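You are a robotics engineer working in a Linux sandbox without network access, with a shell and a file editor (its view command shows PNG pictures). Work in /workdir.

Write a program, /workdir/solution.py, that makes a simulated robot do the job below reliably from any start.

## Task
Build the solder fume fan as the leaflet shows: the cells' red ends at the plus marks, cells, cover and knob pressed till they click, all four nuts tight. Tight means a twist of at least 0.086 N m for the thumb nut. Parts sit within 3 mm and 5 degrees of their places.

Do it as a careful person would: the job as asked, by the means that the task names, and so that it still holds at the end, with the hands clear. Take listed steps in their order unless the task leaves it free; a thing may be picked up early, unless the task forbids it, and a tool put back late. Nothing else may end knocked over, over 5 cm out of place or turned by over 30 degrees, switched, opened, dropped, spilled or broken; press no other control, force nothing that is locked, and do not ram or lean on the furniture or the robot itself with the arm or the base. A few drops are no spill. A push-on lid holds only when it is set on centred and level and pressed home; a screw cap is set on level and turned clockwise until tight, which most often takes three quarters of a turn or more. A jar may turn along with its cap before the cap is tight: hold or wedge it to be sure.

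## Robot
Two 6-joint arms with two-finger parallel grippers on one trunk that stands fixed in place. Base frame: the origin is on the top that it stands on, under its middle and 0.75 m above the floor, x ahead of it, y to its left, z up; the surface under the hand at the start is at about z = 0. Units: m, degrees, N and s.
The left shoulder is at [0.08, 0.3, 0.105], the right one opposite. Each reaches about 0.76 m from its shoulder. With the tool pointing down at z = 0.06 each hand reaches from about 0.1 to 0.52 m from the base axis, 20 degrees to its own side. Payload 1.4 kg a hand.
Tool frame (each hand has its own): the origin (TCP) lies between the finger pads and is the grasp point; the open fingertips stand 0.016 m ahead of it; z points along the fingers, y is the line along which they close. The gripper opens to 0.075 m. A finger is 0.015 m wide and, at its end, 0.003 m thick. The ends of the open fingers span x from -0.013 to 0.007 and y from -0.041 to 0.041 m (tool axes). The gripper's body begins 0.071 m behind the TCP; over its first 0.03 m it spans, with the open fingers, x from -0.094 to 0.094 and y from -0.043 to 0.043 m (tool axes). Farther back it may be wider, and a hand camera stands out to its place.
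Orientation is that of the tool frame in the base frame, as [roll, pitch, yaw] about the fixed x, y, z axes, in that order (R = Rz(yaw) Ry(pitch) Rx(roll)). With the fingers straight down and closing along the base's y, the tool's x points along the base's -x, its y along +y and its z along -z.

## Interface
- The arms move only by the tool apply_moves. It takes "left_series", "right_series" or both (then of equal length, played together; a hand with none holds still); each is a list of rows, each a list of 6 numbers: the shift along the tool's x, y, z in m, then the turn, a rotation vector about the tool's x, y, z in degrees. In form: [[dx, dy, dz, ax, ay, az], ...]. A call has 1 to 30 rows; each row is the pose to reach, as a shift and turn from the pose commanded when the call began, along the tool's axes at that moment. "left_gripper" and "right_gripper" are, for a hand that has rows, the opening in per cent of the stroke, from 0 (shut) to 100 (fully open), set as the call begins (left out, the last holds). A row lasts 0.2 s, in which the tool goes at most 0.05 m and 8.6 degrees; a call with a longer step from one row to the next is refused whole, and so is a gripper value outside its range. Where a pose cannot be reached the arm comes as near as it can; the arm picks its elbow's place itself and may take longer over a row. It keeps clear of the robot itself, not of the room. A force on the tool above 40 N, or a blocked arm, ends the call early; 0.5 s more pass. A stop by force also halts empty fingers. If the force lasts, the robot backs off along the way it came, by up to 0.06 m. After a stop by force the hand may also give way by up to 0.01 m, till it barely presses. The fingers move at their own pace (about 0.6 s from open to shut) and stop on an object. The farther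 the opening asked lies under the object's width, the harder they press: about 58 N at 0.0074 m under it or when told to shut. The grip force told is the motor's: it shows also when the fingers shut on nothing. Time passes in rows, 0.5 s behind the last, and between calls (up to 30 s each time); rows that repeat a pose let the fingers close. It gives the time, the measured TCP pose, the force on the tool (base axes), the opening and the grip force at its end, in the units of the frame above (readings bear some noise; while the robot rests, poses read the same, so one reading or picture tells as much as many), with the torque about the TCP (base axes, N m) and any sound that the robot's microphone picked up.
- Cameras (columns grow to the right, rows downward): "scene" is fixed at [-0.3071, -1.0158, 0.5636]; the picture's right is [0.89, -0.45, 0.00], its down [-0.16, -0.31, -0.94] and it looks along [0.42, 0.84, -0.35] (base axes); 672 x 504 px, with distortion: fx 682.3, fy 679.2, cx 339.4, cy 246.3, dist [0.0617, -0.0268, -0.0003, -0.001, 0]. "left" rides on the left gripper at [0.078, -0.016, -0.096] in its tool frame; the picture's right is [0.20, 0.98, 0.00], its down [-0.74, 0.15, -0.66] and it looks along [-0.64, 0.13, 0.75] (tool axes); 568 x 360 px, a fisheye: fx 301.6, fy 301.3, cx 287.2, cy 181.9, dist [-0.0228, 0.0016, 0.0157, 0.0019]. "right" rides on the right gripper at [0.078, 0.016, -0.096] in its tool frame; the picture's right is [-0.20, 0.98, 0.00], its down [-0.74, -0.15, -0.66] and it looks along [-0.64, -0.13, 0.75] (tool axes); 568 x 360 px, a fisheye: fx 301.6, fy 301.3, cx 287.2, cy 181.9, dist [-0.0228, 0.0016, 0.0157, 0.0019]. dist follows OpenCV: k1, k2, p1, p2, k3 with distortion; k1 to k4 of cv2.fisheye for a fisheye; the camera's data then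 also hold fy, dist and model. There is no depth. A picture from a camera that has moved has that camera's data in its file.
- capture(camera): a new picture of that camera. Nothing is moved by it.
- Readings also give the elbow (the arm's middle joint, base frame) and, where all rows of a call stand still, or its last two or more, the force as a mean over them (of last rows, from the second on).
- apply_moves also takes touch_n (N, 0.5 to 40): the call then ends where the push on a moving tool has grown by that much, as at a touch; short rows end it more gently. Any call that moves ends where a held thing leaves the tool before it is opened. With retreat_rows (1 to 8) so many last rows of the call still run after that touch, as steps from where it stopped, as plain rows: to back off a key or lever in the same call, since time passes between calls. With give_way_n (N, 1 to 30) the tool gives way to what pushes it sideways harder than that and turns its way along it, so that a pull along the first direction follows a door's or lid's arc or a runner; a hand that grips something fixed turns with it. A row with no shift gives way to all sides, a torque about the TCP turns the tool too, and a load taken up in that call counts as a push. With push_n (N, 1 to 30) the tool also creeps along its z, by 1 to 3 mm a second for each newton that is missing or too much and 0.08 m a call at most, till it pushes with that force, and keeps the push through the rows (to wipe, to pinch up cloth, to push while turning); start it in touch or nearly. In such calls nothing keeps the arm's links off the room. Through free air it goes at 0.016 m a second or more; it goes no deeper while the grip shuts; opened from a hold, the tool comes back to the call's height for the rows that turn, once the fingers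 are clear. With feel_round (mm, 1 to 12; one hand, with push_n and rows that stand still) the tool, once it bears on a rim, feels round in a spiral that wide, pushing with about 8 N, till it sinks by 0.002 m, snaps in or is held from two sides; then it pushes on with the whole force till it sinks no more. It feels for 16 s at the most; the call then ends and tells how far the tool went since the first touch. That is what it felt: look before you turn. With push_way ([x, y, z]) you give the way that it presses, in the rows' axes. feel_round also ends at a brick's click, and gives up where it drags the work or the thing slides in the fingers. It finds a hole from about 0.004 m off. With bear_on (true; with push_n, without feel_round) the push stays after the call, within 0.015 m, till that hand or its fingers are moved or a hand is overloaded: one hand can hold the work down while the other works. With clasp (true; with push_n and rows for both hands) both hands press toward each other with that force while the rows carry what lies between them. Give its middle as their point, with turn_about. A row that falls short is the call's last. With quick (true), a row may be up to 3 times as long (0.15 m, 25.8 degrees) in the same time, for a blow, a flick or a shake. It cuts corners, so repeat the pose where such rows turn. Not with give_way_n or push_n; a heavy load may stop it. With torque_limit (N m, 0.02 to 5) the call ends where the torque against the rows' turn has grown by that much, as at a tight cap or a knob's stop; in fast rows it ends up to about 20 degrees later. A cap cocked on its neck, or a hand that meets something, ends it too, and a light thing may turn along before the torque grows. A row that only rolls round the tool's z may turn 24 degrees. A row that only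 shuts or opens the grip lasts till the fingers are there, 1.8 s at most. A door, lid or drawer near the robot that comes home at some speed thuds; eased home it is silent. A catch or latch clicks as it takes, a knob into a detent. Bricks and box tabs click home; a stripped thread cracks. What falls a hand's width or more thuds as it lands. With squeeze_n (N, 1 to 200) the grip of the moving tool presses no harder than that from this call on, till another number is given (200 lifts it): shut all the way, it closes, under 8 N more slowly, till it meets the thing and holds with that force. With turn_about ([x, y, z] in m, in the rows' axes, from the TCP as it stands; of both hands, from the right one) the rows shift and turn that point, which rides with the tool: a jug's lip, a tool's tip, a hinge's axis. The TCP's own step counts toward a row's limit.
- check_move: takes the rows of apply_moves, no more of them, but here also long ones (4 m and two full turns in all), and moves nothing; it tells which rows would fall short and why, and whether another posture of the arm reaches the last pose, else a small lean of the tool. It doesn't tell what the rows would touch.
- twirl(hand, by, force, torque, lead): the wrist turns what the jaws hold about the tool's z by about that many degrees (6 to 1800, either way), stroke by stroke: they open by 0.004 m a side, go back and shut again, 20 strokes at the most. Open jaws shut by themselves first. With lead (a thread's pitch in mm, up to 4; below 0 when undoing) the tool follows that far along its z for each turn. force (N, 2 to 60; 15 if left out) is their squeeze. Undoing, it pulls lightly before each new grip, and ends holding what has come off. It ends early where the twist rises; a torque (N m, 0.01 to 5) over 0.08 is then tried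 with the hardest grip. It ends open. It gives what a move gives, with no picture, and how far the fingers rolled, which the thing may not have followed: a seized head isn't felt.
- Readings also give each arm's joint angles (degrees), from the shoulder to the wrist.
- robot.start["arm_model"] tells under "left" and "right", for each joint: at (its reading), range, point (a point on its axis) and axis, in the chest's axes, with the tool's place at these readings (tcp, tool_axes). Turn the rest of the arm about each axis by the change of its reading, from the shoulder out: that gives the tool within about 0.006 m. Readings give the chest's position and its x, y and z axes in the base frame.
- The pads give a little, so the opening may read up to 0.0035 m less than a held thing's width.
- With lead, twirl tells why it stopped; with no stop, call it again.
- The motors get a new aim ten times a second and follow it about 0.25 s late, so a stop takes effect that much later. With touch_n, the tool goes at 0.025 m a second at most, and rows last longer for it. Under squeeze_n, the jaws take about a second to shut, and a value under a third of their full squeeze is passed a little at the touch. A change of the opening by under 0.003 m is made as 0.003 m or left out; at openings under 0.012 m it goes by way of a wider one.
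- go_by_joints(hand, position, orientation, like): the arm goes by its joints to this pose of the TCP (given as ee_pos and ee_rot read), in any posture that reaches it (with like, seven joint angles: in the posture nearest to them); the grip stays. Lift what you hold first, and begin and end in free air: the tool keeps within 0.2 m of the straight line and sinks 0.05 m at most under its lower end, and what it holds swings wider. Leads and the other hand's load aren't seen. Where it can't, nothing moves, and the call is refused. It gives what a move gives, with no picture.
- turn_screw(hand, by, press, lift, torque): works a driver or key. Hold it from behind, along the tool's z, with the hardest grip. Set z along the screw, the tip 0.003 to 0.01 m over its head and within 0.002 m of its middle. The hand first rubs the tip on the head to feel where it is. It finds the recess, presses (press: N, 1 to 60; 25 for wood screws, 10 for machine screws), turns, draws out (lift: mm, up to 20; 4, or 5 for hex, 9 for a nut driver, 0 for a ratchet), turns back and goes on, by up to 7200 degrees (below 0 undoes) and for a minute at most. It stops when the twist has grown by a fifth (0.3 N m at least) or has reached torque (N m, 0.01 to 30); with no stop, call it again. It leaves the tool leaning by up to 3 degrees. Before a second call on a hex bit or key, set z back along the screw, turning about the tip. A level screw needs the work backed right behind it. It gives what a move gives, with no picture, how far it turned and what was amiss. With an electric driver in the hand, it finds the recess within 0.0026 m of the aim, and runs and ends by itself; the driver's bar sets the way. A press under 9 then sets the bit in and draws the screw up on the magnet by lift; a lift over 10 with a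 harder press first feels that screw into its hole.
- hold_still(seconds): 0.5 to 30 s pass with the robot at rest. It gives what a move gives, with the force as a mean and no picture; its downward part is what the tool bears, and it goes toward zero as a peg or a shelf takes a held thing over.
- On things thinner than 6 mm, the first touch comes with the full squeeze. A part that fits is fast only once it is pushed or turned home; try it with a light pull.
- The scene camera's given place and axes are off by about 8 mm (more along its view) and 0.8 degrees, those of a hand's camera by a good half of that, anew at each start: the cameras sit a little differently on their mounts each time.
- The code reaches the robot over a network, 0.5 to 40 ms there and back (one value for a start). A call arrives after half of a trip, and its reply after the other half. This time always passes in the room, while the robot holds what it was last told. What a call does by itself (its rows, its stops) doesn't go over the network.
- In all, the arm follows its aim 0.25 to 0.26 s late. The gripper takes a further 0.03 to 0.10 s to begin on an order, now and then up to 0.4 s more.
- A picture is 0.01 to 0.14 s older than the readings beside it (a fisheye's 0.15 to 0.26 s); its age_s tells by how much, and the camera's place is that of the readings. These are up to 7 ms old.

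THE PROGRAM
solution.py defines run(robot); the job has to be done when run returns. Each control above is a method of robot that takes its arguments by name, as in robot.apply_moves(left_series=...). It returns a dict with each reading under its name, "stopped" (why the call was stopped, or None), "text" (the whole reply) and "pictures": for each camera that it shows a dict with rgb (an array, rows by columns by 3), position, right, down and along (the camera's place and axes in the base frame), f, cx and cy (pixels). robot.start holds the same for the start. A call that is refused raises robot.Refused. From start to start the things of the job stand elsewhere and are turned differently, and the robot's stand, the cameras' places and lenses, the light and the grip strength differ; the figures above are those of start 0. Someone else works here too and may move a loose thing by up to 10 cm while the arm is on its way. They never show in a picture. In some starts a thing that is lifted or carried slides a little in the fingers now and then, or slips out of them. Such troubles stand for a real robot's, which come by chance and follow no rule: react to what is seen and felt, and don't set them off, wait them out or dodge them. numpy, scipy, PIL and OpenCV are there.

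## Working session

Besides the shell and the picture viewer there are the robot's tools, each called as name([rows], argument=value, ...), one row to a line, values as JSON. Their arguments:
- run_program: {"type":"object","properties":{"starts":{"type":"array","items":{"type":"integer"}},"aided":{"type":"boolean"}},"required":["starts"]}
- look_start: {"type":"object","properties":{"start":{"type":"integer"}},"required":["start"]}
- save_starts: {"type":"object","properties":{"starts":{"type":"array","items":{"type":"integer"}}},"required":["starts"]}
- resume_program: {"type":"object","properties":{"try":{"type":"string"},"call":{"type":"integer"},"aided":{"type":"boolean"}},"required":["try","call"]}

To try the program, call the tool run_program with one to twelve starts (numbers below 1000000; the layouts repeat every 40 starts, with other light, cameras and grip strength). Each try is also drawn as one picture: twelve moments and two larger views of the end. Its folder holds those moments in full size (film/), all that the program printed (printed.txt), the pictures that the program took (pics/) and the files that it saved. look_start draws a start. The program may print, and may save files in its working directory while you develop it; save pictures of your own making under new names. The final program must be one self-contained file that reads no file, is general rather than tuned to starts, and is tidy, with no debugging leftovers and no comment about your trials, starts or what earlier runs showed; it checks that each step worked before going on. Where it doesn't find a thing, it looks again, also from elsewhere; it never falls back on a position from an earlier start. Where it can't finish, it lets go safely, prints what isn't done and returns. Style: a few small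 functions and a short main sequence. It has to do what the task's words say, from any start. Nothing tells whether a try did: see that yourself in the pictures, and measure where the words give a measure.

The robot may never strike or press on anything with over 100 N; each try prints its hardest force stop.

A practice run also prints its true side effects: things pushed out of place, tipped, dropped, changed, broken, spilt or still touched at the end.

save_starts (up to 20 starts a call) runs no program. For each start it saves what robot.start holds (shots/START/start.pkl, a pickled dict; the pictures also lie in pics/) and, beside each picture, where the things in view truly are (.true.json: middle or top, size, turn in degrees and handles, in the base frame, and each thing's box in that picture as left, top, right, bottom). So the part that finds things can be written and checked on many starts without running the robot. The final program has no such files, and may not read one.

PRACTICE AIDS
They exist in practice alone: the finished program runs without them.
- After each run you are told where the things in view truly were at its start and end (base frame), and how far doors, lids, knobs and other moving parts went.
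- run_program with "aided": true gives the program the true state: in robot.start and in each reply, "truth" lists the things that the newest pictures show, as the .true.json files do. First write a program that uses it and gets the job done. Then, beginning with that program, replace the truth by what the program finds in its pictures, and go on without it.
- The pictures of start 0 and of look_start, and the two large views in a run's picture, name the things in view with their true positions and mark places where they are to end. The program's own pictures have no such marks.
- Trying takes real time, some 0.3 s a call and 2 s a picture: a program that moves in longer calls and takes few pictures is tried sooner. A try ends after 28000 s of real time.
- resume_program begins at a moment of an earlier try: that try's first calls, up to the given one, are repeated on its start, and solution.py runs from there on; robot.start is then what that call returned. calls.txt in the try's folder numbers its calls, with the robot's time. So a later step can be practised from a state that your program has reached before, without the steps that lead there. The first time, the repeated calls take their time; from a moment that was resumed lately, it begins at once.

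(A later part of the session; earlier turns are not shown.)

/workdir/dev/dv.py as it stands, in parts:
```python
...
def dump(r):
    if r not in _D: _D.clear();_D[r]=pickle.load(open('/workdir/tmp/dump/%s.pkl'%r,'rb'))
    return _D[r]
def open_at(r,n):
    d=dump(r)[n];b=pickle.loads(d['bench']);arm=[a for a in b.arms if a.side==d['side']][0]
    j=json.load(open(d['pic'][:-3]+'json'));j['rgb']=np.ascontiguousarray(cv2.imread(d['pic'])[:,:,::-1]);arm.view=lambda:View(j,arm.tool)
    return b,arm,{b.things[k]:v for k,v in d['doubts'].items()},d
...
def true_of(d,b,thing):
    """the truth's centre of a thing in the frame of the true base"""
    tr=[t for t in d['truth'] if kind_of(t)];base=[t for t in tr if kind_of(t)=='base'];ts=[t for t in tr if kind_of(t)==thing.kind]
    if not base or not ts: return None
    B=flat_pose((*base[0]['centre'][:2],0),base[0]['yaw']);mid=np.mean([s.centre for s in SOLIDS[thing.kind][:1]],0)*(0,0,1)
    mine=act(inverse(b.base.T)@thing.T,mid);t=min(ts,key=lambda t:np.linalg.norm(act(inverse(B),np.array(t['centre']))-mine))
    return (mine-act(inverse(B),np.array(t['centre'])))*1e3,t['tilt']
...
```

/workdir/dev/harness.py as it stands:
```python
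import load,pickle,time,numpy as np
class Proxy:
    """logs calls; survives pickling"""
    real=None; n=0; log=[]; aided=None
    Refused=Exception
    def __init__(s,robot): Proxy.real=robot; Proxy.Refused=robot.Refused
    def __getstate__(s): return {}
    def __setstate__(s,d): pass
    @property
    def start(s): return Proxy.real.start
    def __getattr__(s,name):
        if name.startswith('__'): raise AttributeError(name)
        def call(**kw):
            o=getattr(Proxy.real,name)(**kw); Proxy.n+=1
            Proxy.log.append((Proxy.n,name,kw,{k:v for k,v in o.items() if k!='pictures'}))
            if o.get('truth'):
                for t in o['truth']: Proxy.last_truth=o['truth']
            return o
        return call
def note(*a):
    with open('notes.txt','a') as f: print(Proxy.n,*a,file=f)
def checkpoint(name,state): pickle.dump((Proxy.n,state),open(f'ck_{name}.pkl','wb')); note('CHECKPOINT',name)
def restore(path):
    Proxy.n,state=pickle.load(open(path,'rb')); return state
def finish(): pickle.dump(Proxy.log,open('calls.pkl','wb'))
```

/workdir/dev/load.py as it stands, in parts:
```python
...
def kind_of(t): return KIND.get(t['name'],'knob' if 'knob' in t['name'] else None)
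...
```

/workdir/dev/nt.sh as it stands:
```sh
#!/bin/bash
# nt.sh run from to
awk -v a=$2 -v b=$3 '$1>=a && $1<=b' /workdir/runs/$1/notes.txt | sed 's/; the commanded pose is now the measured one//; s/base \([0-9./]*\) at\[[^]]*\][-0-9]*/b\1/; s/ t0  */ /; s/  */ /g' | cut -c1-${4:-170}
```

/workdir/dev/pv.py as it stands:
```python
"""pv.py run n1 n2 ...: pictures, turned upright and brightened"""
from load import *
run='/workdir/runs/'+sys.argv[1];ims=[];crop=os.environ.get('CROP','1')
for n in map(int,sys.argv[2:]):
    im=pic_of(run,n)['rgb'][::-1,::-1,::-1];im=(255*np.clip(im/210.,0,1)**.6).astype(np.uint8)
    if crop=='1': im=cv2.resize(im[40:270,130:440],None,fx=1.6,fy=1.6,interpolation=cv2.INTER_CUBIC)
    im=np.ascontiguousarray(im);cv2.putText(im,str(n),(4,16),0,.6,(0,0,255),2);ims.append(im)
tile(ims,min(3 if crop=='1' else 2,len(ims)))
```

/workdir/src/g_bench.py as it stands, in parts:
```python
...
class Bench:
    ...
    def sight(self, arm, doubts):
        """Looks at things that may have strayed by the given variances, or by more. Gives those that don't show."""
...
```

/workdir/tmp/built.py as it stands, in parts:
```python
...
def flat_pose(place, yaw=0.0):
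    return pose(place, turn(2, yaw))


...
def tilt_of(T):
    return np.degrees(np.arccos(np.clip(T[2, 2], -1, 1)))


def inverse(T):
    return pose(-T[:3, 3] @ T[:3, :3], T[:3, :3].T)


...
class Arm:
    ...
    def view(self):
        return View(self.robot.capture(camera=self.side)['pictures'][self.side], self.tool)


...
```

```bash
cd /workdir; cat tmp/rp.log; ps aux | grep rp.py | head -3; ls runs | grep 029; grep -n "STEP" runs/029_start4/notes.txt; dev/nt.sh 029_start4 330 470
```

```text
/workdir/runs/029_start1 162
/workdir/runs/029_start4 211
/workdir/runs/029_start6 154
/workdir/runs/029_start8 158
029_start1
029_start10
029_start11
029_start4
029_start6
029_start7
029_start8
029_start9
2:36 t54 STEP 0 cell cpu 39 rss 300
21:63 t0 STEP 1 cell cpu 42 rss 300
38:88 t0 STEP 2 cover cpu 43 rss 300
58:114 t0 STEP 3 knob cpu 45 rss 300
79:146 t0 STEP 4 spacer cpu 48 rss 300
95:171 t0 STEP 5 spacer cpu 54 rss 300
114:201 t0 STEP 6 spacer cpu 60 rss 300
131:226 t0 STEP 7 spacer cpu 64 rss 300
153:260 t0 STEP 8 fan cpu 68 rss 300
169:284 t0 STEP 9 frame cpu 70 rss 300
183:306 t0 STEP 10 filter cpu 71 rss 300
230:381 t0 STEP 11 guard cpu 78 rss 300
247:409 t0 STEP 12 nut cpu 81 rss 300
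290:472 t798 STEP 13 nut cpu 90 rss 300
335:539 t956 STEP 14 nut cpu 100 rss 300
382:609 t1114 STEP 15 nut cpu 111 rss 300
432:686 t1287 STEP 12 nut cpu 120 rss 300
439:695 t1301 STEP 13 nut cpu 122 rss 300
446:704 t1313 STEP 14 nut cpu 123 rss 300
453:713 t1325 STEP 15 nut cpu 125 rss 300
331 enter r f0.79 filter 0.71/54 in[2.6 1.2 -2.8|0.3 -0.0 -0.1] b0.84/132 lastmiss[0.0 0.2 -0.0|-0.0 0.0 -0.1]
332 t524 move 3.0 h 11.3 [1.5, 0.4, 3.7] gap 38.4
334 enter r f0.79 filter 0.64/54 in[2.7 1.2 -2.9|0.3 -0.0 -0.1] b0.85/131 lastmiss[0.3 -0.3 -0.0|-0.0 0.0 -0.1]
335 t529 move 3.0 h 11.3 [3.4, 2.3, 6.4] gap 38.4
337 enter r f0.77 filter 0.71/54 in[2.7 1.2 -2.8|0.2 -0.1 -0.1] b0.85/134 lastmiss[0.2 -0.5 -0.0|-0.0 -0.0 -0.0]
338 t533 move 3.0 h 11.4 [1.2, 0.5, 6.2] gap 38.4
340 enter r f0.76 filter 0.71/54 in[2.7 1.2 -2.9|0.2 -0.2 -0.1] b0.84/134 lastmiss[0.8 0.2 -0.0|-0.0 -0.0 -0.1]
341 t538 move 3.0 h 11.6 [2.2, 1.8, 5.9] gap 38.4
343 enter r f0.76 filter 0.67/54 in[2.7 1.3 -2.9|0.2 -0.2 -0.1] b0.85/134 lastmiss[0.5 -0.1 -0.0|-0.0 -0.0 -0.1]
344 t543 move 3.0 h 11.5 [1.2, 1.0, 5.5] gap 38.4
346 enter r f0.76 filter 0.63/54 in[2.7 1.3 -3.0|0.2 -0.2 -0.2] b0.85/134 lastmiss[0.2 -0.2 -0.0|-0.0 -0.0 0.4]
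347 t548 move 3.0 h 11.4 [1.3, 1.4, 5.9] gap 38.4
349 enter r f0.76 filter 0.59/54 in[2.8 1.3 -3.0|0.2 -0.3 -0.2] b0.86/134 lastmiss[-0.0 0.1 -0.0|-0.0 -0.0 0.1]
350 t552 move 3.0 h 11.5 [1.7, 1.7, 4.5] gap 38.4
352 enter r f0.75 filter 0.58/54 in[2.8 1.3 -3.0|0.2 -0.3 -0.2] b0.84/135 lastmiss[-0.1 0.2 -0.0|-0.0 -0.0 0.0]
353 t557 move 3.0 h 11.4 [1.6, 1.5, 5.7] gap 38.4
353 t557 !! Setback: the filter did not go in. @try_step,mount,enter
353 t557 aside filter
356 put_aside r f0.76 filter 0.78/53 in[1.9 1.2 -2.9|0.2 2.6 -0.2] 
358 t567 grip 44.0 -> 44.4 0N
359 t569 choose right at[ 192.6 -128. 0. ]60 lean 10 head 60 ideal 0.9
362 approach r f0.80 filter 0.98/62 at[ 193.5 -127.4 -0. ]60 
364 approach r f0.74 filter 0.97/63 at[ 193.5 -127.5 -0. ]60 
366 approach r f0.75 filter 0.88/64 at[ 193.4 -127.3 -0.1]59 
367 t578 grip 36.0 -> 38.2 16N
369 pick r f0.74 filter 0.91/49 in[-0.0 0.0 -0.1|0.0 1.0 -0.0] 
372 enter r f0.82 filter 0.73/49 in[0.1 0.0 -0.1|0.1 0.9 -0.1] b0.86/117 
374 enter r f0.76 filter 0.60/46 in[0.2 0.0 -0.1|0.1 0.9 -0.2] b0.87/140 
376 enter r f0.75 filter 0.61/46 in[0.3 0.1 -0.2|0.0 0.8 -0.2] b0.84/138 lastmiss[0.1 0.8 -0.0|0.0 0.0 -0.1]
377 t592 move 3.0 h 6.8 [-0.2, -0.1, 1.4] gap 38.2
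378 t593 move 6.0 h 7.0 [-0.3, -0.2, -0.7] gap 38.2
379 t594 grip 44.0 -> 44.0 0N
381 finish r f0.88 b0.84/140 filter 0.88/33 on[42.2 8.6 53.5] y-180 t0.3 
381 STEP 11 guard cpu 78 rss 300
381 choose left at[376.3 43.5 12.9]5 lean 10 head -85 ideal 0.6
385 approach l f0.97 guard 0.84/341 at[376.4 43.8 12.9]5 
387 approach l f0.94 guard 0.82/347 at[376.1 43.5 12.9]5 
389 approach l f0.92 guard 0.81/349 at[376.2 43.5 12.9]5 
391 approach l f0.91 guard 0.80/349 at[376.2 43.4 12.9]5 lastmiss[-1.0 0.1 -2.1|0.0 0.0 -0.0]
392 t613 grip 0.0 -> 58.7 55N
394 pick l f0.94 guard 0.72/355 in[-0.4 0.0 -0.1|-0.1 -0.0 0.1] 
397 enter l f0.95 guard 0.78/357 in[-0.3 -0.0 -0.3|-0.1 0.1 0.1] b0.81/66 
399 enter l f0.93 guard 0.81/360 in[-0.2 -0.0 -0.3|-0.2 0.1 0.1] b0.86/58 
401 enter l f0.94 guard 0.81/360 in[-0.2 0.0 -0.3|-0.2 0.1 0.1] b0.89/56 lastmiss[1.4 0.1 -0.0|-0.0 0.0 0.2]
403 enter l f0.96 guard 0.81/360 in[-0.2 0.0 -0.3|-0.2 0.1 0.1] b0.86/57 lastmiss[1.0 -0.2 -0.0|-0.0 -0.0 0.1]
404 t629 move 4.0 h 4.6 [0.7, -1.2, 0.6] gap 58.7
405 t631 move -4.0 h 1.2 [2.7, -4.1, 4.3] gap 58.7
406 t632 move -0.8 h 1.3 [0.9, -2.2, 1.5] gap 58.7
407 t634 grip 65.0 -> 64.8 0N
409 finish l f0.98 b0.86/80 guard 0.84/343 on[42.1 7.8 61.8] y90 t0.3 
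409 STEP 12 nut cpu 81 rss 300
409 choose right at[129.6 26. 0. ]-1 lean 0 head 74 ideal 0.5
413 approach r f0.78 nut 0.83/48 at[129.4 26.2 0. ]-1 
415 approach r f0.77 nut 0.80/49 at[129.6 26.1 0. ]-1 
417 approach r f0.65 nut 0.67/49 at[129.5 26.1 0. ]-1 
418 t655 grip 0.0 -> 16.0 54N
420 pick r f0.93 nut 0.63/36 in[-0.1 -0.1 0.3|-0.0 -0.3 -0.0] 
423 enter r f0.95 nut 0.57/34 in[-0.4 -0.2 0.6|-0.0 -0.9 -0.0] b0.00/0 
425 enter r f0.93 nut 0.60/36 in[-0.6 -0.2 0.9|-0.0 -1.2 -0.0] b0.84/126 
426 t666 move -1.4 h 2.6 [0.6, 2.2, 2.1] gap 16.0
427 t670 stroke angle -125 turned 125 h 2.73 False None [0.1, -0.18, 0.01]
428 t671 grip 21.9 -> 21.9 0N
430 finish r f0.96 b0.81/49 nut 0.77/49 on[67.4 32.6 71.1] y60 t0.2 
434 tighten r f0.89 nut 0.72/47 on[67.3 32.7 70.8] y60 t0.3 b0.69/191 
436 tighten r f0.89 nut 0.69/49 on[67.3 32.8 70.9] y60 t0.8 b0.63/188 
437 t687 grip 0.0 -> 16.0 55N
438 t693 stroke angle -80 turned 240 h 3.51 False None [-0.06, 0.08, 0.03]
440 tighten r f0.92 nut 0.65/49 on[67.4 33. 70.7] y60 t0.8 b0.62/185 
441 t699 grip 0.0 -> 15.8 55N
442 t706 stroke angle -80 turned 480 h 3.26 False None [0.1, -0.2, 0.01]
444 tighten r f0.89 nut 0.68/49 on[67.4 33.2 70.3] y60 t0.9 b0.61/185 
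445 t712 grip 0.0 -> 15.6 55N
446 t718 stroke angle -80 turned 720 h 2.92 False None [0.03, 0.08, 0.05]
448 tighten r f0.89 nut 0.63/49 on[67.5 33.4 70.5] y60 t1.2 b0.66/185 
449 t724 grip 0.0 -> 15.6 54N
450 t731 stroke angle -80 turned 960 h 3.09 False None [0.03, -0.19, 0.03]
452 tighten r f0.89 nut 0.61/50 on[67.5 33.5 70.4] y60 t1.6 b0.00/0 
453 t737 grip 0.0 -> 15.6 55N
454 t744 stroke angle -80 turned 1200 h 3.02 False None [0.03, -0.04, 0.03]
456 tighten r f0.89 nut 0.60/49 on[67.4 33.4 70. ] y60 t2.0 b0.61/185 
457 t750 grip 0.0 -> 15.6 55N
458 t756 stroke angle -80 turned 1440 h 2.58 False None [-0.08, -0.06, 0.02]
460 tighten r f0.88 nut 0.62/49 on[67.4 33.3 69.6] y60 t2.2 b0.61/185 
461 t762 grip 0.0 -> 15.6 55N
462 t768 stroke angle -80 turned 1680 h 2.17 False None [-0.02, 0.0, 0.06]
464 tighten r f0.89 nut 0.63/50 on[67.4 33.3 69.1] y60 t2.5 b0.62/185 
465 t774 grip 0.0 -> 15.6 55N
466 t781 stroke angle -80 turned 1920 h 1.74 False None [-0.02, -0.01, 0.05]
468 tighten r f0.91 nut 0.67/49 on[66.7 32.4 67. ] y60 t2.9 b0.00/0 
469 t788 grip 0.0 -> 15.6 55N
470 t795 heard None F [-2. -1.3 -0.6]
470 t795 stroke angle -2 turned 2082 h -0.36 True STOP [-0.07, 0.04, -0.09]
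```

```bash
cd /workdir; cat dev/t_dry.py; cat dev/t_fil2.py; cat dev/harness.py
```

```text
"""kinematic dry run: no pictures, perfect arm"""
import load
from load import *
import traceback;VERB=os.environ.get('V')
class Dry:
    Refused=KeyError
    def __init__(s):
        s.start=dict(FakeRobot.start);s.r=dict(s.start);s.T={k:read_pose(s.r,k) for k in PIL};s.t=0;s.n=0;s.b=None;s.kind=None;s.minroom=1;s.pics=0
    def apply_moves(s,**kw):
        side='left' if 'left_series' in kw else 'right';rows=np.array(kw[side+'_series']);k=3 if kw.get('quick') else 1;assert 1<=len(rows)<=30
        P=[pose()]+[pose(r[:3],Rotation.from_rotvec(r[3:],degrees=True).as_matrix()) for r in rows]
        for A,B in zip(P,P[1:]):
            t=twist_between(A,B)
            assert np.linalg.norm(t[:3])<=.05*k and np.degrees(np.linalg.norm(t[3:]))<=8.6*k,('step',t)
        arm=s.b.arms[side=='right']
        for B in P[1:]:
            q=arm_angles(inverse(arm.pillar)@s.T[side]@B);assert joint_room(q)>0,q
            T=arm.tool.pose_at(q)
            if T[0,3]<.24:
                c=Obstacles([s.b.trunk]).clearances(arm,T,round(min(kw.get(side+'_gripper',arm.tool.gap/.00075)*.00075,.075),3));s.minroom=min(s.minroom,c.min())
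                if c.min()<0 and VERB: print(s.kind,side,[f.name for f in traceback.extract_stack()[-7:-2]],T[:3,3]*1e3,q,c*1e3)
        s.T[side]=s.T[side]@P[-1];s.t+=.2*len(rows)+.5;s.n+=1
        r=s.r;r[side+'_ee_pos']=s.T[side][:3,3];r[side+'_ee_rot']=Rotation.from_matrix(s.T[side][:3,:3]).as_euler('xyz',degrees=True)
        if side+'_gripper' in kw:
            g=kw[side+'_gripper']*.00075;w=(GRIPS[s.kind][0]-1.2)*MM if s.kind else 0
            r[side+'_finger_gap']=max(g,w);r[side+'_grasp_force']=10*(g<w)
        r['stopped']=None;r['heard']='snap'
        if 'torque_limit' in kw and s.step.part.parent is s.b.base:
            p=s.step.part;ang=np.abs(rows[-1,3:]).max();p.anchor=raised(p.anchor,-ang/360*.7*MM);s.strokes.append(ang)
            if p.local[2,3]<.0674: p.anchor=s.step.seat;r['stopped']='torque'
        return r
def one(s):
    r=Dry();b=Bench(r);r.b=b;out=[];t0=time.process_time()
    b.trunk.put(None,pose(),np.zeros(6));b.clutter=np.zeros(field_grid(MAP_CELL,0).shape[:2],bool)
    for t in truth_of(s):
        th=[x for x in b.things if x.kind==kind_of(t) and not x.known]
        if th: th[0].put(None,true_pose(t),np.zeros(6))
    for k,t in enumerate(b.things):
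        if not t.known: t.put(None,flat_pose((*next(Planner(b,t).spots(t))[:2],LEVELS.get(t.kind,(0,))[-1]*MM)),np.zeros(6))
    def sight(arm,d): r.pics+=1;return []
    b.sight=sight;steps=leaflet();log=[]
    load.print=lambda m:log.append(m+'@'+','.join(x.name for x in traceback.extract_tb(sys.exception().__traceback__)[2:]))
    cg=load.choose_grip
    def choose(bench,parts,step):
        thing,arm,G,ideal=o=cg(bench,parts,step);c=Planner(bench,thing).cost(arm,thing.T@G,open_gap(thing.kind),head_room(thing.kind))
        out.append('%s%s%d %.0f/%.0f'%(step.kind[:2],arm.side[0].upper(),round((180-tilt_of(G))/10*-np.sign(G[2,0])),c,ideal)) if c>2.5 or ideal>2.5 or tilt_of(G)<165 else 0;return o
    load.choose_grip=choose
    ff=load.Fitting.finish
    def fin(self):
        if self.thing.kind=='nut': self.move(3.4*MM);self.height=lambda:3.4*MM
        ff(self)
    load.Fitting.finish=fin
    try:
        for st in steps+steps[-4:]:
            r.kind=st.kind;r.step=st;r.strokes=[];carry_out(b,st,steps)
            if len(r.strokes)>1: out.append('[%d]'%r.strokes[0])
    except Setback as e: log.append('GIVE UP '+str(e))
    load.choose_grip=cg;load.Fitting.finish=ff
    return '%2d t%d n%d p%d cpu%d room%.0f '%(s,r.t,r.n,r.pics,time.process_time()-t0,r.minroom*1e3)+' '.join(out)+' '+' '.join(dict.fromkeys(log))
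if __name__=='__main__':
    import multiprocessing as mp
    cv2.setNumThreads(1)
    with mp.Pool(2) as p:
        for r in p.imap(one,[int(a) for a in sys.argv[1:]] or range(40)): print(r,flush=True)
from dv import *
import load,collections
def seq(r,scale):
    D=dump(r);ns=[n for n in sorted(D) if D[n]['where'] in('pick','enter')];carry=None;out=[];k=0
    for n in ns:
        b,arm,db,d=open_at(r,n);t=list(db)[0]
        if d['where']=='pick': carry=None;k=0
        if carry is not None: b.belief.x[t.block]=carry
        if k>=2:
            if scale: db[t]=IN_HAND*scale
            else: del db[t]
        if k>8: continue
        b.sight(arm,db);carry=b.belief.x[t.block].copy();e=true_of(d,b,t)
        if e and k: out.append((t.kind,k,np.linalg.norm(e[0][:2]),e[0][2],b.view.scores[t][0],r,n))
        k+=1
    return out
def one(a): SOLIDS['frame'][-1].colour='black';return seq(*a)
runs=[os.path.basename(p)[:-4] for p in sorted(glob.glob('/workdir/tmp/dump/027*.pkl'))]
import multiprocessing as mp
cv2.setNumThreads(1)
for scale in (.25,0):
    with mp.Pool(2) as p: R=[x for o in p.map(one,[(r,scale) for r in runs]) for x in o]
    print('scale',scale)
    for kind in KIT:
        s=''
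        for lo,hi in ((1,1),(2,3),(4,9)):
            a=np.array([x[2:5] for x in R if x[0]==kind and lo<=x[1]<=hi])
            if len(a): s+=' | n%d xy %.1f/%.1f z %.1f/%.1f sc %.2f/%.2f'%(len(a),np.median(a[:,0]),a[:,0].max(),np.median(a[:,1]),abs(a[:,1]).max(),np.median(a[:,2]),a[:,2].min())
        if s: print(kind,s)
import load,pickle,time,numpy as np
class Proxy:
    """logs calls; survives pickling"""
    real=None; n=0; log=[]; aided=None
    Refused=Exception
    def __init__(s,robot): Proxy.real=robot; Proxy.Refused=robot.Refused
    def __getstate__(s): return {}
    def __setstate__(s,d): pass
    @property
    def start(s): return Proxy.real.start
    def __getattr__(s,name):
        if name.startswith('__'): raise AttributeError(name)
        def call(**kw):
            o=getattr(Proxy.real,name)(**kw); Proxy.n+=1
            Proxy.log.append((Proxy.n,name,kw,{k:v for k,v in o.items() if k!='pictures'}))
            if o.get('truth'):
                for t in o['truth']: Proxy.last_truth=o['truth']
            return o
        return call
def note(*a):
    with open('notes.txt','a') as f: print(Proxy.n,*a,file=f)
def checkpoint(name,state): pickle.dump((Proxy.n,state),open(f'ck_{name}.pkl','wb')); note('CHECKPOINT',name)
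def restore(path):
    Proxy.n,state=pickle.load(open(path,'rb')); return state
def finish(): pickle.dump(Proxy.log,open('calls.pkl','wb'))
```

```bash
cd /workdir/dev; cat > t_fil3.py <<'E'
from dv import *
import collections
for r in sys.argv[1:]:
    D=dump(r);print(r)
    ns=[n for n in sorted(D) if D[n]['kinds'] and 'filter' in D[n]['kinds'] or D[n]['where']=='enter' and any(t.kind=='filter' and isinstance(t.parent,Tool) for t in pickle.loads(D[n]['bench']).things)]
    last=None;cnt=0
    for n in ns:
        b,arm,db,d=open_at(r,n);t=[x for x in b.things if x.kind=='filter'][0]
        cnt=cnt+1 if d['where']==last else 0;last=d['where']
        if cnt>3 or (d['where']=='approach' and cnt!=2): continue
        b.sight(arm,db)
        tr={kind_of(x):x for x in d['truth']}
        if 'filter' not in tr or 'base' not in tr: print(n,d['where'],'no truth');continue
        e,tilt=true_of(d,b,t);Rt=(inverse(b.base.T)@arm.tool.T)[:3,:3]
        B=flat_pose((*tr['base']['centre'][:2],0),tr['base']['yaw']);c=act(inverse(B),np.array(tr['filter']['centre']))*1e3
        print(n,d['where'],'err(tool)',(e@Rt).round(1),'true off',(c-[42,8,56.5]).round(1),'yaw %.1f'%((tr['filter']['yaw']-tr['base']['yaw']+45)%90-45),'tilt',tilt,'x',(b.belief.x[t.block]*[1e3,1e3,1e3,57,57,57]).round(1),'sc %.2f'%b.view.scores[t][0], 'lean %.0f'%(180-tilt_of(arm.tool.T)))
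E
python t_fil3.py 029_start4 029_start6 029_start8 029_start1
```

```text
029_start4
313 approach err(tool) [-0.8  0.5  0.6] true off [ 99.  199.  -51.5] yaw -19.0 tilt 0 x [-0.6  1.2 -0.  -0.1  0.5  0.3] sc 0.98 lean 10
320 pick err(tool) [-0.7  0.5 -0.3] true off [100.  198.  -25.5] yaw -19.0 tilt 1 x [ 0.1 -0.  -0.4  0.1  1.2  0. ] sc 0.92 lean 9
323 enter err(tool) [ 2.4  1.6 -2.6] true off [ 2.   2.  30.5] yaw 0.0 tilt 1 x [ 2.7  1.2 -2.9  0.4  0.2  0.1] sc 0.75 lean 11
325 enter err(tool) [ 2.5  1.5 -2.2] true off [-3.   2.  11.5] yaw 0.0 tilt 1 x [ 2.6  1.2 -2.9  0.3  0.1 -0. ] sc 0.68 lean 11
328 enter err(tool) [ 2.7  1.  -2.9] true off [-3.   1.  10.5] yaw 0.0 tilt 0 x [ 2.6  1.2 -2.8  0.3  0.1 -0.1] sc 0.63 lean 10
331 enter err(tool) [ 2.2  1.3 -2.8] true off [-3.   1.  11.5] yaw 0.0 tilt 0 x [ 2.6  1.2 -2.8  0.3 -0.  -0.1] sc 0.71 lean 10
356 put_aside err(tool) [ 2.6  1.8 -2.3] true off [ 83.  -69.  -21.5] yaw -30.0 tilt 1 x [ 1.9  1.2 -2.9  0.2  2.6 -0.2] sc 0.78 lean 10
366 approach err(tool) [1.2 0.4 0.3] true off [ 83.  -70.  -51.5] yaw -30.0 tilt 0 x [ 0.9  0.6 -0.1 -0.3  0.1 -0.4] sc 0.88 lean 10
369 pick err(tool) [0.8 0.1 0.4] true off [ 84.  -71.  -22.5] yaw -30.0 tilt 0 x [-0.   0.  -0.1  0.   1.  -0. ] sc 0.91 lean 10
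372 enter err(tool) [-0.2 -0.2  0. ] true off [ 1.  -1.  32.5] yaw 0.0 tilt 1 x [ 0.1  0.  -0.1  0.1  0.9 -0.1] sc 0.73 lean 11
374 enter err(tool) [-0.2  0.   0. ] true off [ 1.   0.  13.5] yaw 0.0 tilt 1 x [ 0.2  0.  -0.1  0.1  0.8 -0.2] sc 0.60 lean 11
376 enter err(tool) [-0.1  0.4  0. ] true off [ 0.   1.  13.5] yaw 0.0 tilt 1 x [ 0.3  0.1 -0.2  0.   0.8 -0.2] sc 0.61 lean 11
381 finish err(tool) [ 0.9  0.4 -1.4] true off [-1.   1.   0.5] yaw 0.0 tilt 0 x [ 0.2  0.6  1.5 -0.1  0.3  0.1] sc 0.88 lean 11
029_start6
299 approach err(tool) [-1.3  0.4  0.9] true off [149.   87.  -51.5] yaw -13.0 tilt 0 x [-1.  -0.2 -0.   0.2  0.6 -0.2] sc 0.95 lean 10
304 pick err(tool) [-2.1  0.9  0.3] true off [150.   86.  -25.5] yaw -13.0 tilt 0 x [ 0.2 -0.  -0.4  0.   0.7  0.1] sc 0.95 lean 9
307 enter err(tool) [ 0.8 -0.1  0.5] true off [ 1.   2.  31.5] yaw -1.0 tilt 2 x [ 0.5 -0.  -0.5  0.1 -0.1  0.1] sc 0.66 lean 11
309 enter err(tool) [ 0.4 -0.1  0.5] true off [-0.   1.  11.5] yaw -1.0 tilt 1 x [ 0.6 -0.  -0.6  0.1 -0.6  0. ] sc 0.58 lean 11
311 enter err(tool) [1.  0.4 0.1] true off [-1.   1.  11.5] yaw -1.0 tilt 0 x [ 0.7 -0.  -0.6  0.  -0.8 -0. ] sc 0.56 lean 10
314 enter err(tool) [ 0.4  0.2 -0.3] true off [-1.   0.  11.5] yaw 0.0 tilt 0 x [ 0.7  0.  -0.7  0.  -0.8 -0. ] sc 0.58 lean 10
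339 put_aside err(tool) [-0.7 -0.6 -0.6] true off [ 96.  -10.  -22.5] yaw 0.0 tilt 0 x [ 0.8  0.3 -1.4 -0.2  1.4 -0.3] sc 0.86 lean 10
350 approach err(tool) [-0.7  1.1  0.7] true off [ 98.  -11.  -51.5] yaw 0.0 tilt 0 x [-0.3 -0.6 -0.1  0.1  0.  -0.7] sc 0.78 lean 10
355 pick err(tool) [-0.4  0.4  0.4] true off [ 99.  -10.  -19.5] yaw -1.0 tilt 0 x [-0.4  0.  -0.  -0.   1.3  0. ] sc 0.91 lean 10
358 enter err(tool) [ 0.2  0.3 -0.3] true off [-0.  -1.  28.5] yaw 0.0 tilt 1 x [ 0.1 -0.  -0.4 -0.   0.6  0.1] sc 0.79 lean 11
360 enter err(tool) [ 0.1 -0.1  0.6] true off [-0.   0.  14.5] yaw 0.0 tilt 1 x [ 0.1 -0.1 -0.4 -0.   0.5  0.2] sc 0.57 lean 11
365 finish err(tool) [ 0.3 -0.4 -3.1] true off [-0.   0.   0.5] yaw -1.0 tilt 0 x [-0.9 -0.3  3.2  0.8  0.6  0.5] sc 0.98 lean 11
372 approach err(tool) [ 2.  -0.6 -4.7] true off [-0.   0.   0.5] yaw -1.0 tilt 0 x [-2.8 -0.6  4.6  0.5  1.1  0.1] sc 0.96 lean 9
029_start8
295 approach err(tool) [ 0.9 -1.1 -0.2] true off [257.6 -25.5 -51.5] yaw -38.0 tilt 0 x [-0.4  0.3 -0.  -0.3  0.6  0.1] sc 1.00 lean 20
302 pick err(tool) [ 0.  -1.2 -0.5] true off [256.6 -25.4 -26.5] yaw -38.0 tilt 1 x [-0.1  0.  -0.  -0.   0.1  0. ] sc 0.86 lean 19
305 enter err(tool) [0.  0.8 0.2] true off [ 1.3 -1.5 31.5] yaw 0.0 tilt 1 x [ 0.   0.1 -0.2 -0.   0.4 -0.1] sc 0.72 lean 20
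307 enter err(tool) [-0.   0.1 -0.2] true off [ 1.3 -0.5 11.5] yaw 0.0 tilt 1 x [ 0.1  0.1 -0.2 -0.1  0.3 -0.1] sc 0.65 lean 20
309 enter err(tool) [ 0.6  0.3 -0.5] true off [ 0.3 -0.5 11.5] yaw 0.0 tilt 1 x [ 0.1  0.1 -0.3 -0.1  0.1 -0.2] sc 0.61 lean 20
312 enter err(tool) [ 0.8  0.7 -0.1] true off [ 1.3 -0.5 12.5] yaw 0.0 tilt 1 x [ 0.1  0.1 -0.3 -0.2  0.1 -0.3] sc 0.64 lean 20
337 put_aside err(tool) [ 0.  -0.1 -0.6] true off [ 67.8 186.3 -18.5] yaw -33.0 tilt 1 x [ 0.2  0.2 -0.5 -0.3  0.5 -0.4] sc 0.89 lean 20
347 approach err(tool) [-0.5 -0.6  0.3] true off [ 65.8 186.4 -51.5] yaw -33.0 tilt 0 x [ 0.2  0.1 -0.1 -0.2  0.1 -0.8] sc 0.94 lean 10
350 pick err(tool) [-0.7 -0.9  0.4] true off [ 65.8 185.4 -25.5] yaw -33.0 tilt 1 x [0.1 0.1 0.1 0.  0.9 0.1] sc 0.93 lean 9
353 enter err(tool) [0.3 0.3 0.1] true off [ 2.3  0.5 31.5] yaw 1.0 tilt 1 x [0.2 0.  0.1 0.1 1.3 0. ] sc 0.76 lean 11
355 enter err(tool) [ 0.4  0.6 -0.1] true off [ 1.3 -1.5 11.5] yaw 0.0 tilt 1 x [0.2 0.  0.1 0.  1.2 0.1] sc 0.57 lean 11
357 enter err(tool) [ 0.5 -0.1 -0.3] true off [ 0.3  0.5 12.5] yaw 0.0 tilt 1 x [ 0.3  0.1 -0.   0.   1.2  0. ] sc 0.63 lean 11
362 finish err(tool) [ 0.5  0.8 -3. ] true off [ 0.3 -0.5  0.5] yaw 0.0 tilt 0 x [-0.8  0.3  3.1 -0.8  0.6 -0.3] sc 0.95 lean 11
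369 approach err(tool) [ 2.4  1.1 -4.9] true off [ 0.3 -0.5  0.5] yaw 0.0 tilt 0 x [-2.9  0.6  4.8 -0.6  1.3 -0.1] sc 0.96 lean 9
029_start1
343 approach err(tool) [-0.9  0.8  1. ] true off [  95.  -140.   -51.5] yaw 25.0 tilt 0 x [ 0.4  2.  -0.2 -0.4  0.5 -0.2] sc 0.88 lean 10
346 pick err(tool) [-1.9  0.5  1.2] true off [  93.  -141.   -24.5] yaw 24.0 tilt 0 x [-0.2 -0.  -0.  -0.   0.6 -0. ] sc 0.95 lean 9
349 enter err(tool) [-0.9  0.3 -0.1] true off [ 1.  -3.  30.5] yaw 0.0 tilt 1 x [ 0.1  0.  -0.2  0.   0.4 -0.1] sc 0.73 lean 11
351 enter err(tool) [-0.3  0.3  0.7] true off [-0.  -1.  13.5] yaw 0.0 tilt 1 x [ 0.2  0.  -0.3  0.   0.3 -0.2] sc 0.70 lean 11
353 enter err(tool) [-0.4  0.4  0.2] true off [-0.   0.  14.5] yaw 0.0 tilt 1 x [ 0.2  0.1 -0.3 -0.   0.2 -0.2] sc 0.70 lean 11
356 enter err(tool) [-0.5 -0.1 -0.2] true off [-0.   0.  12.5] yaw 0.0 tilt 1 x [ 0.3  0.1 -0.4  0.   0.3 -0.3] sc 0.69 lean 11
361 finish err(tool) [-0.6  0.1 -2.6] true off [-0.  -1.   0.5] yaw 0.0 tilt 0 x [-0.1 -1.   3.  -0.6 -0.6 -0.4] sc 0.97 lean 11
368 approach err(tool) [ 1.2  0.4 -4.6] true off [-0.  -1.   0.5] yaw 0.0 tilt 0 x [-0.4 -3.   4.6 -1.  -0.4 -0.3] sc 0.96 lean 9
```

View /workdir/start0/pics/000_scene.png

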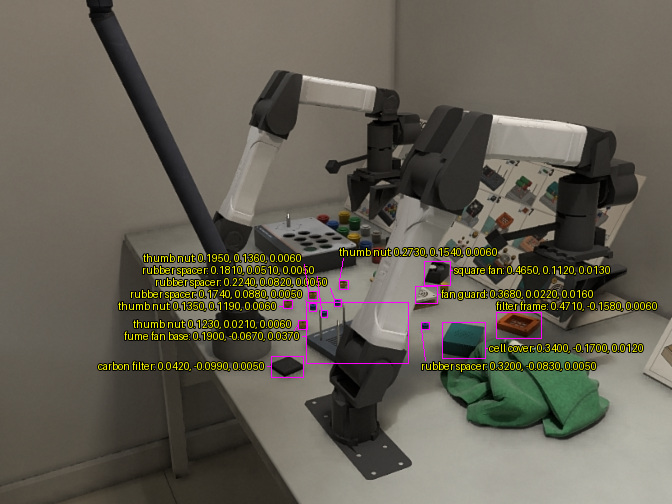

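```bash
cd /workdir; grep -n "STEP\|!!" runs/029_start10/notes.txt | cut -c1-200; dev/nt.sh 029_start10 640 770 150
```

```text
2:36 t53 STEP 0 cell cpu 40 rss 298
19:58 t0 STEP 1 cell cpu 42 rss 298
35:80 t0 STEP 2 cover cpu 44 rss 298
46:99 t0 !! Setback: the base is not where it should be. @try_step,mount,enter,require
73:133 t0 STEP 3 knob cpu 49 rss 298
76:136 t0 !! Setback: the knob is not where it should be. @try_step,mount,pick,approach,require
89:210 t0 !! Setback: no knob was found. @try_step
110:237 t0 STEP 4 spacer cpu 61 rss 298
126:260 t0 STEP 5 spacer cpu 68 rss 298
142:283 t0 STEP 6 spacer cpu 73 rss 298
150:297 t0 !! Setback: the spacer is not where it should be. @try_step,mount,enter,require
169:327 t0 STEP 7 spacer cpu 85 rss 298
185:352 t0 STEP 8 fan cpu 89 rss 298
203:381 t0 STEP 9 frame cpu 91 rss 298
220:408 t0 STEP 10 filter cpu 93 rss 298
226:418 t693 !! Setback: the left hand was stopped (stopped in row 5 (left hand): the arm was blocked; the commanded pose is now the measured one). @try_step,mount,pick,glide,send
242:444 t0 STEP 11 guard cpu 96 rss 298
256:465 t0 STEP 12 nut cpu 98 rss 298
299:527 t926 STEP 13 nut cpu 108 rss 298
308:542 t0 !! Setback: the fingers did not get down round the nut. @try_step,mount,pick,approach
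356:614 t1132 STEP 14 nut cpu 126 rss 298
360:618 t1143 !! Setback: the left hand was stopped (stopped in row 4 (left hand): the force on the tool passed its limit at 44 N (the readings are from after the stop) (hand on the robot's body); the
366:626 t1156 !! Setback: the left hand was stopped (left hand out of reach, approached as far as the arm can). @try_step,mount,pick,approach,glide,send
370:630 t1168 !! Setback: the left hand was stopped (stopped in row 3 (left hand): the force on the tool passed its limit at 51 N (the readings are from after the stop) (hand on the robot's body); the
374:634 t0 !! Setback: the nut is not where it should be. @try_step,mount,pick,approach,require
381:644 t1213 !! Setback: the left hand was stopped (stopped in row 4 (left hand): the force on the tool passed its limit at 40 N (the readings are from after the stop) (hand on the robot's body); the
384:647 t0 !! Setback: the nut is not where it should be. @try_step,mount,pick,approach,require
391:657 t1242 !! Setback: the left hand was stopped (left hand out of reach, approached as far as the arm can). @try_step,mount,pick,approach,glide,send
395:661 t1251 !! Setback: the left hand was stopped (stopped in row 4 (left hand): the force on the tool passed its limit at 41 N (the readings are from after the stop) (hand on the robot's body); the
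406:680 t0 !! Setback: the nut is not where it should be. @try_step,mount,enter,require
419:703 t0 !! Setback: the nut is not where it should be. @try_step,mount,enter,require
427:716 t0 !! Setback: the nut is not where it should be. @try_step,mount,pick,approach,require
441:740 t0 !! Setback: the nut is not where it should be. @try_step,mount,enter,require
455:765 t0 !! Setback: the nut is not where it should be. @try_step,mount,enter,require
459:771 t1431 !! Giving up: the nut could not be fitted. @carry_out
460:773 t1436 !! Not done: nut, nut. 
642 t1212 heard None F [-1.8 0.9 16.6]
643 approach l f0.77 nut 0.75/45 at[ 98.8 188. -0. ]-2 
644 t1213 !! Setback: the left hand was stopped (stopped in row 4 (left hand): the force on the tool passed its limit at 40 N (the readings are from a
644 t1213 choose left at[ 98.8 188. -0. ]-2 lean 0 head -32 ideal 0.3
647 approach l f0.74 nut 0.00/0 at[ 98.8 187.9 -0. ]-2 LOST 
647 !! Setback: the nut is not where it should be. @try_step,mount,pick,approach,require
647 find nut
650 inspect [ 99. 188. -0.] True
650 found nut at[ 95.2 189.6 -0. ]-2
650 choose left at[ 95.2 189.6 -0. ]-2 lean 10 head 13 ideal 0.3
654 approach l f1.00 nut 0.79/47 at[ 95.2 189.3 -0. ]-1 
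656 approach l f0.91 nut 0.62/47 at[ 94.6 189.7 -0. ]-2 
657 t1242 !! Setback: the left hand was stopped (left hand out of reach, approached as far as the arm can). @try_step,mount,pick,approach,glide,send
657 t1242 choose left at[ 41.7 175. -0.1]3 lean 0 head 18 ideal 0.3
659 t1249 heard None F [ 2.4 0.1 20.2]
660 approach l f0.77 nut 0.68/45 at[ 43. 174.2 -0.1]3 
661 t1251 !! Setback: the left hand was stopped (stopped in row 4 (left hand): the force on the tool passed its limit at 41 N (the readings are from a
661 t1251 choose left at[ 43. 174.2 -0.1]3 lean -10 head -72 ideal 0.3
664 approach l f0.81 nut 0.95/44 at[ 41.7 174.9 -0.1]3 
666 approach l f0.53 nut 0.88/47 at[ 41.6 175. -0.2]3 
668 approach l f0.45 nut 0.71/49 at[ 41.8 175.2 -0.2]3 
670 approach l f0.47 nut 0.74/48 at[ 41.8 175.1 -0.2]3 lastmiss[-0.9 3.8 2.3|0.0 0.0 0.0]
672 approach l f0.48 nut 0.79/48 at[ 41.8 175.1 -0.2]3 lastmiss[-0.7 3.4 2.2|0.0 0.0 -0.0]
674 approach l f0.47 nut 0.72/49 at[ 42.1 175.2 -0.2]3 lastmiss[-0.5 2.0 2.1|0.0 0.0 -0.0]
675 t1268 grip 0.0 -> 15.5 60N
677 pick l f0.93 nut 0.69/33 in[-0.1 0.2 -0.0|0.1 -0.2 0.0] 
680 enter l f0.86 nut 0.00/0 in[-0.1 0.2 -0.0|0.1 -0.2 0.0] b0.00/0 LOST 
680 !! Setback: the nut is not where it should be. @try_step,mount,enter,require
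680 aside nut
683 put_aside l f0.91 nut 0.45/37 in[-0.1 0.3 -0.3|0.1 -2.3 0.0] 
685 t1288 grip 21.9 -> 21.5 0N
686 t1290 choose left at[282.3 47.7 0. ]45 lean 0 head -15 ideal 0.3
689 approach l f0.99 nut 0.74/47 at[281.7 48.1 -0. ]45 
691 approach l f0.92 nut 0.63/42 at[281.7 48.3 -0. ]45 
693 approach l f0.94 nut 0.71/30 at[281.6 48.2 -0. ]45 
695 approach l f0.93 nut 0.64/26 at[281.7 48.1 -0. ]44 lastmiss[-0.7 3.5 1.9|0.0 0.0 -0.0]
697 approach l f0.94 nut 0.71/14 at[281.5 47.9 -0. ]44 lastmiss[-0.2 2.5 2.7|0.0 0.0 -0.0]
698 t1304 grip 0.0 -> 15.9 60N
700 pick l f0.94 nut 0.60/35 in[-0.1 0.2 0.0|0.1 -0.1 0.0] 
703 enter l f0.80 nut 0.00/0 in[-0.1 0.2 0.0|0.1 -0.1 0.0] b0.00/0 LOST 
703 !! Setback: the nut is not where it should be. @try_step,mount,enter,require
703 aside nut
706 put_aside l f0.94 nut 0.63/36 in[-0.7 0.3 0.6|0.1 -1.0 0.0] 
708 t1323 grip 21.9 -> 21.8 0N
709 t1325 choose left at[269.3 -21.1 0. ]-0 lean 0 head -45 ideal 0.3
712 approach l f0.98 nut 0.80/37 at[268.7 -20.4 -0. ]-0 
714 approach l f0.97 nut 0.60/5 at[268.8 -20.3 -0. ]-0 
716 approach l f0.70 nut 0.00/0 at[268.8 -20.4 -0. ]-0 LOST 
716 !! Setback: the nut is not where it should be. @try_step,mount,pick,approach,require
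716 find nut
720 inspect [269. -20. -0.] True
720 found nut at[269. -20. -0.]-1
720 choose left at[269. -20. -0.]-1 lean 0 head -1 ideal 0.3
724 approach l f0.96 nut 0.72/46 at[268.5 -20.2 -0. ]-0 
726 approach l f0.93 nut 0.58/49 at[268.2 -20.4 -0. ]-1 
728 approach l f0.82 nut 0.47/49 at[268.4 -20.3 -0. ]-1 
730 approach l f0.82 nut 0.45/49 at[268.5 -20.3 -0. ]-1 lastmiss[-0.6 3.3 2.0|0.0 0.0 0.0]
732 approach l f0.80 nut 0.54/49 at[268.8 -20.3 -0. ]-2 lastmiss[0.3 2.1 3.3|0.0 0.0 -0.0]
734 approach l f0.82 nut 0.43/49 at[268.7 -20.4 -0. ]-2 lastmiss[1.1 0.7 3.3|0.0 0.0 -0.0]
735 t1371 grip 0.0 -> 15.9 60N
737 pick l f0.93 nut 0.63/35 in[-0.2 0.0 0.3|0.0 -0.2 0.0] 
740 enter l f0.83 nut 0.00/0 in[-0.2 0.0 0.3|0.0 -0.2 0.0] b0.00/0 LOST 
740 !! Setback: the nut is not where it should be. @try_step,mount,enter,require
740 aside nut
743 put_aside l f0.94 nut 0.67/36 in[-0.8 0.1 1.1|0.1 0.1 -0.0] 
745 t1391 grip 21.9 -> 21.8 0N
746 t1393 choose left at[282. 48.1 0. ]-15 lean 0 head -15 ideal 0.3
749 approach l f0.98 nut 0.77/46 at[280.9 48.2 -0. ]-15 
751 approach l f0.95 nut 0.79/34 at[281. 48.1 -0. ]-15 
753 approach l f0.95 nut 0.72/26 at[280.6 48. -0. ]-16 
755 approach l f0.95 nut 0.42/14 at[280.6 48.3 -0. ]-16 lastmiss[-1.2 3.1 2.3|0.0 0.0 -0.0]
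757 approach l f0.96 nut 0.75/8 at[280.2 48.7 -0. ]-16 lastmiss[-0.5 2.4 2.9|0.0 0.0 -0.0]
759 approach l f0.91 nut 1.00/5 at[278.5 48.5 -0. ]-16 lastmiss[0.8 0.6 3.0|0.0 0.0 -0.0]
760 t1409 grip 0.0 -> 15.9 60N
762 pick l f0.95 nut 0.62/34 in[-6.5 0.5 3.0|0.0 -3.6 0.0] 
765 enter l f0.77 nut 0.43/34 in[-6.5 0.5 3.0|0.0 -3.6 0.0] b0.00/0 LOST 
765 !! Setback: the nut is not where it should be. @try_step,mount,enter,require
765 aside nut
768 put_aside l f0.93 nut 0.78/35 in[-6.5 0.6 3.0|-0.1 -4.2 -0.0] 
770 t1429 grip 21.9 -> 21.8 0N
```

```bash
cd /workdir; cat tmp/rp.log; cd dev; python - <<'E'
from load import *
import harness
for k in ('11','12','13','14'):
    n,b,steps=pickle.load(open('/workdir/runs/029_start10/ck_%s.pkl'%k,'rb'))
    for arm in b.arms:
        t=arm.tool;print(n,arm.side,b.belief.x[t.errors][:6],(b.belief.x[t.foot.block]*[1e3,1e3,1e3,57,57,57]),(b.belief.x[t.camera.block]*[1e3,1e3,1e3,57,57,57]))
print(b.trunk.T[:3,3],b.base.T[:3,3])
print(np.sqrt(np.diag(b.belief.P))[t.errors],np.sqrt(np.diag(b.belief.P))[t.foot.block],np.sqrt(np.diag(b.belief.P))[t.camera.block])
E
python pv.py 029_start10 630 647 674 697 703 757 2>&1 | tail -1; CROP=0 python pv.py 029_start10 643 647 674 697 703 757
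```

```text
/workdir/runs/029_start1 162
/workdir/runs/029_start4 211
/workdir/runs/029_start6 154
/workdir/runs/029_start8 158
/workdir/runs/029_start9 167
/workdir/runs/029_start7 289
444 left [ 1.37 -0.29 -0.31  7.76 -1.87  0.67] [20.51  1.68 -5.84  0.76  0.62  0.01] [ 0.16  0.64 -0.09 -0.2  -0.02  0.06]
444 right [ 0.18  0.13 -0.42 -0.62  0.76 -2.72] [-11.09  -4.04  -0.05  -0.09   0.01   0.  ] [-1.4   0.83  2.82  0.06 -0.03 -0.07]
465 left [ 1.36 -0.3  -0.31  7.76 -1.88  0.67] [20.62  1.71 -5.84  0.76  0.62  0.01] [ 0.16  0.63 -0.1  -0.2  -0.02  0.06]
465 right [ 0.17  0.13 -0.42 -0.61  0.76 -2.72] [-11.17  -3.99  -0.07  -0.09   0.01   0.  ] [-1.4   0.83  2.82  0.06 -0.03 -0.07]
527 left [ 1.35 -0.32 -0.27  7.81 -1.85  0.7 ] [20.9   1.54 -6.02  0.76  0.61  0.01] [ 0.21  0.65 -0.05 -0.2  -0.06  0.06]
527 right [ 0.15  0.13 -0.42 -0.61  0.75 -2.72] [-11.31  -3.91  -0.08  -0.1    0.01   0.  ] [-1.4   0.83  2.82  0.06 -0.03 -0.07]
614 left [ 1.35 -0.31 -0.21  7.82 -1.87  0.7 ] [20.92  1.68 -6.05  0.79  0.62  0.01] [ 0.22  0.65 -0.05 -0.19 -0.06  0.06]
614 right [ 0.14  0.13 -0.42 -0.61  0.76 -2.72] [-11.37  -3.86  -0.06  -0.1    0.01   0.  ] [-1.4   0.83  2.82  0.06 -0.03 -0.07]
[-0.01 -0.    0.  ] [0.19 0.08 0.  ]
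[0.22 0.19 0.33 0.26 0.05 0.07 0.06 0.11 0.07 0.15 0.15 0.03 0.02 0.04 0.13 0.1  0.02] [0. 0. 0. 0. 0. 0.] [0. 0. 0. 0. 0. 0.]
ValueError: 630 is not in list
```

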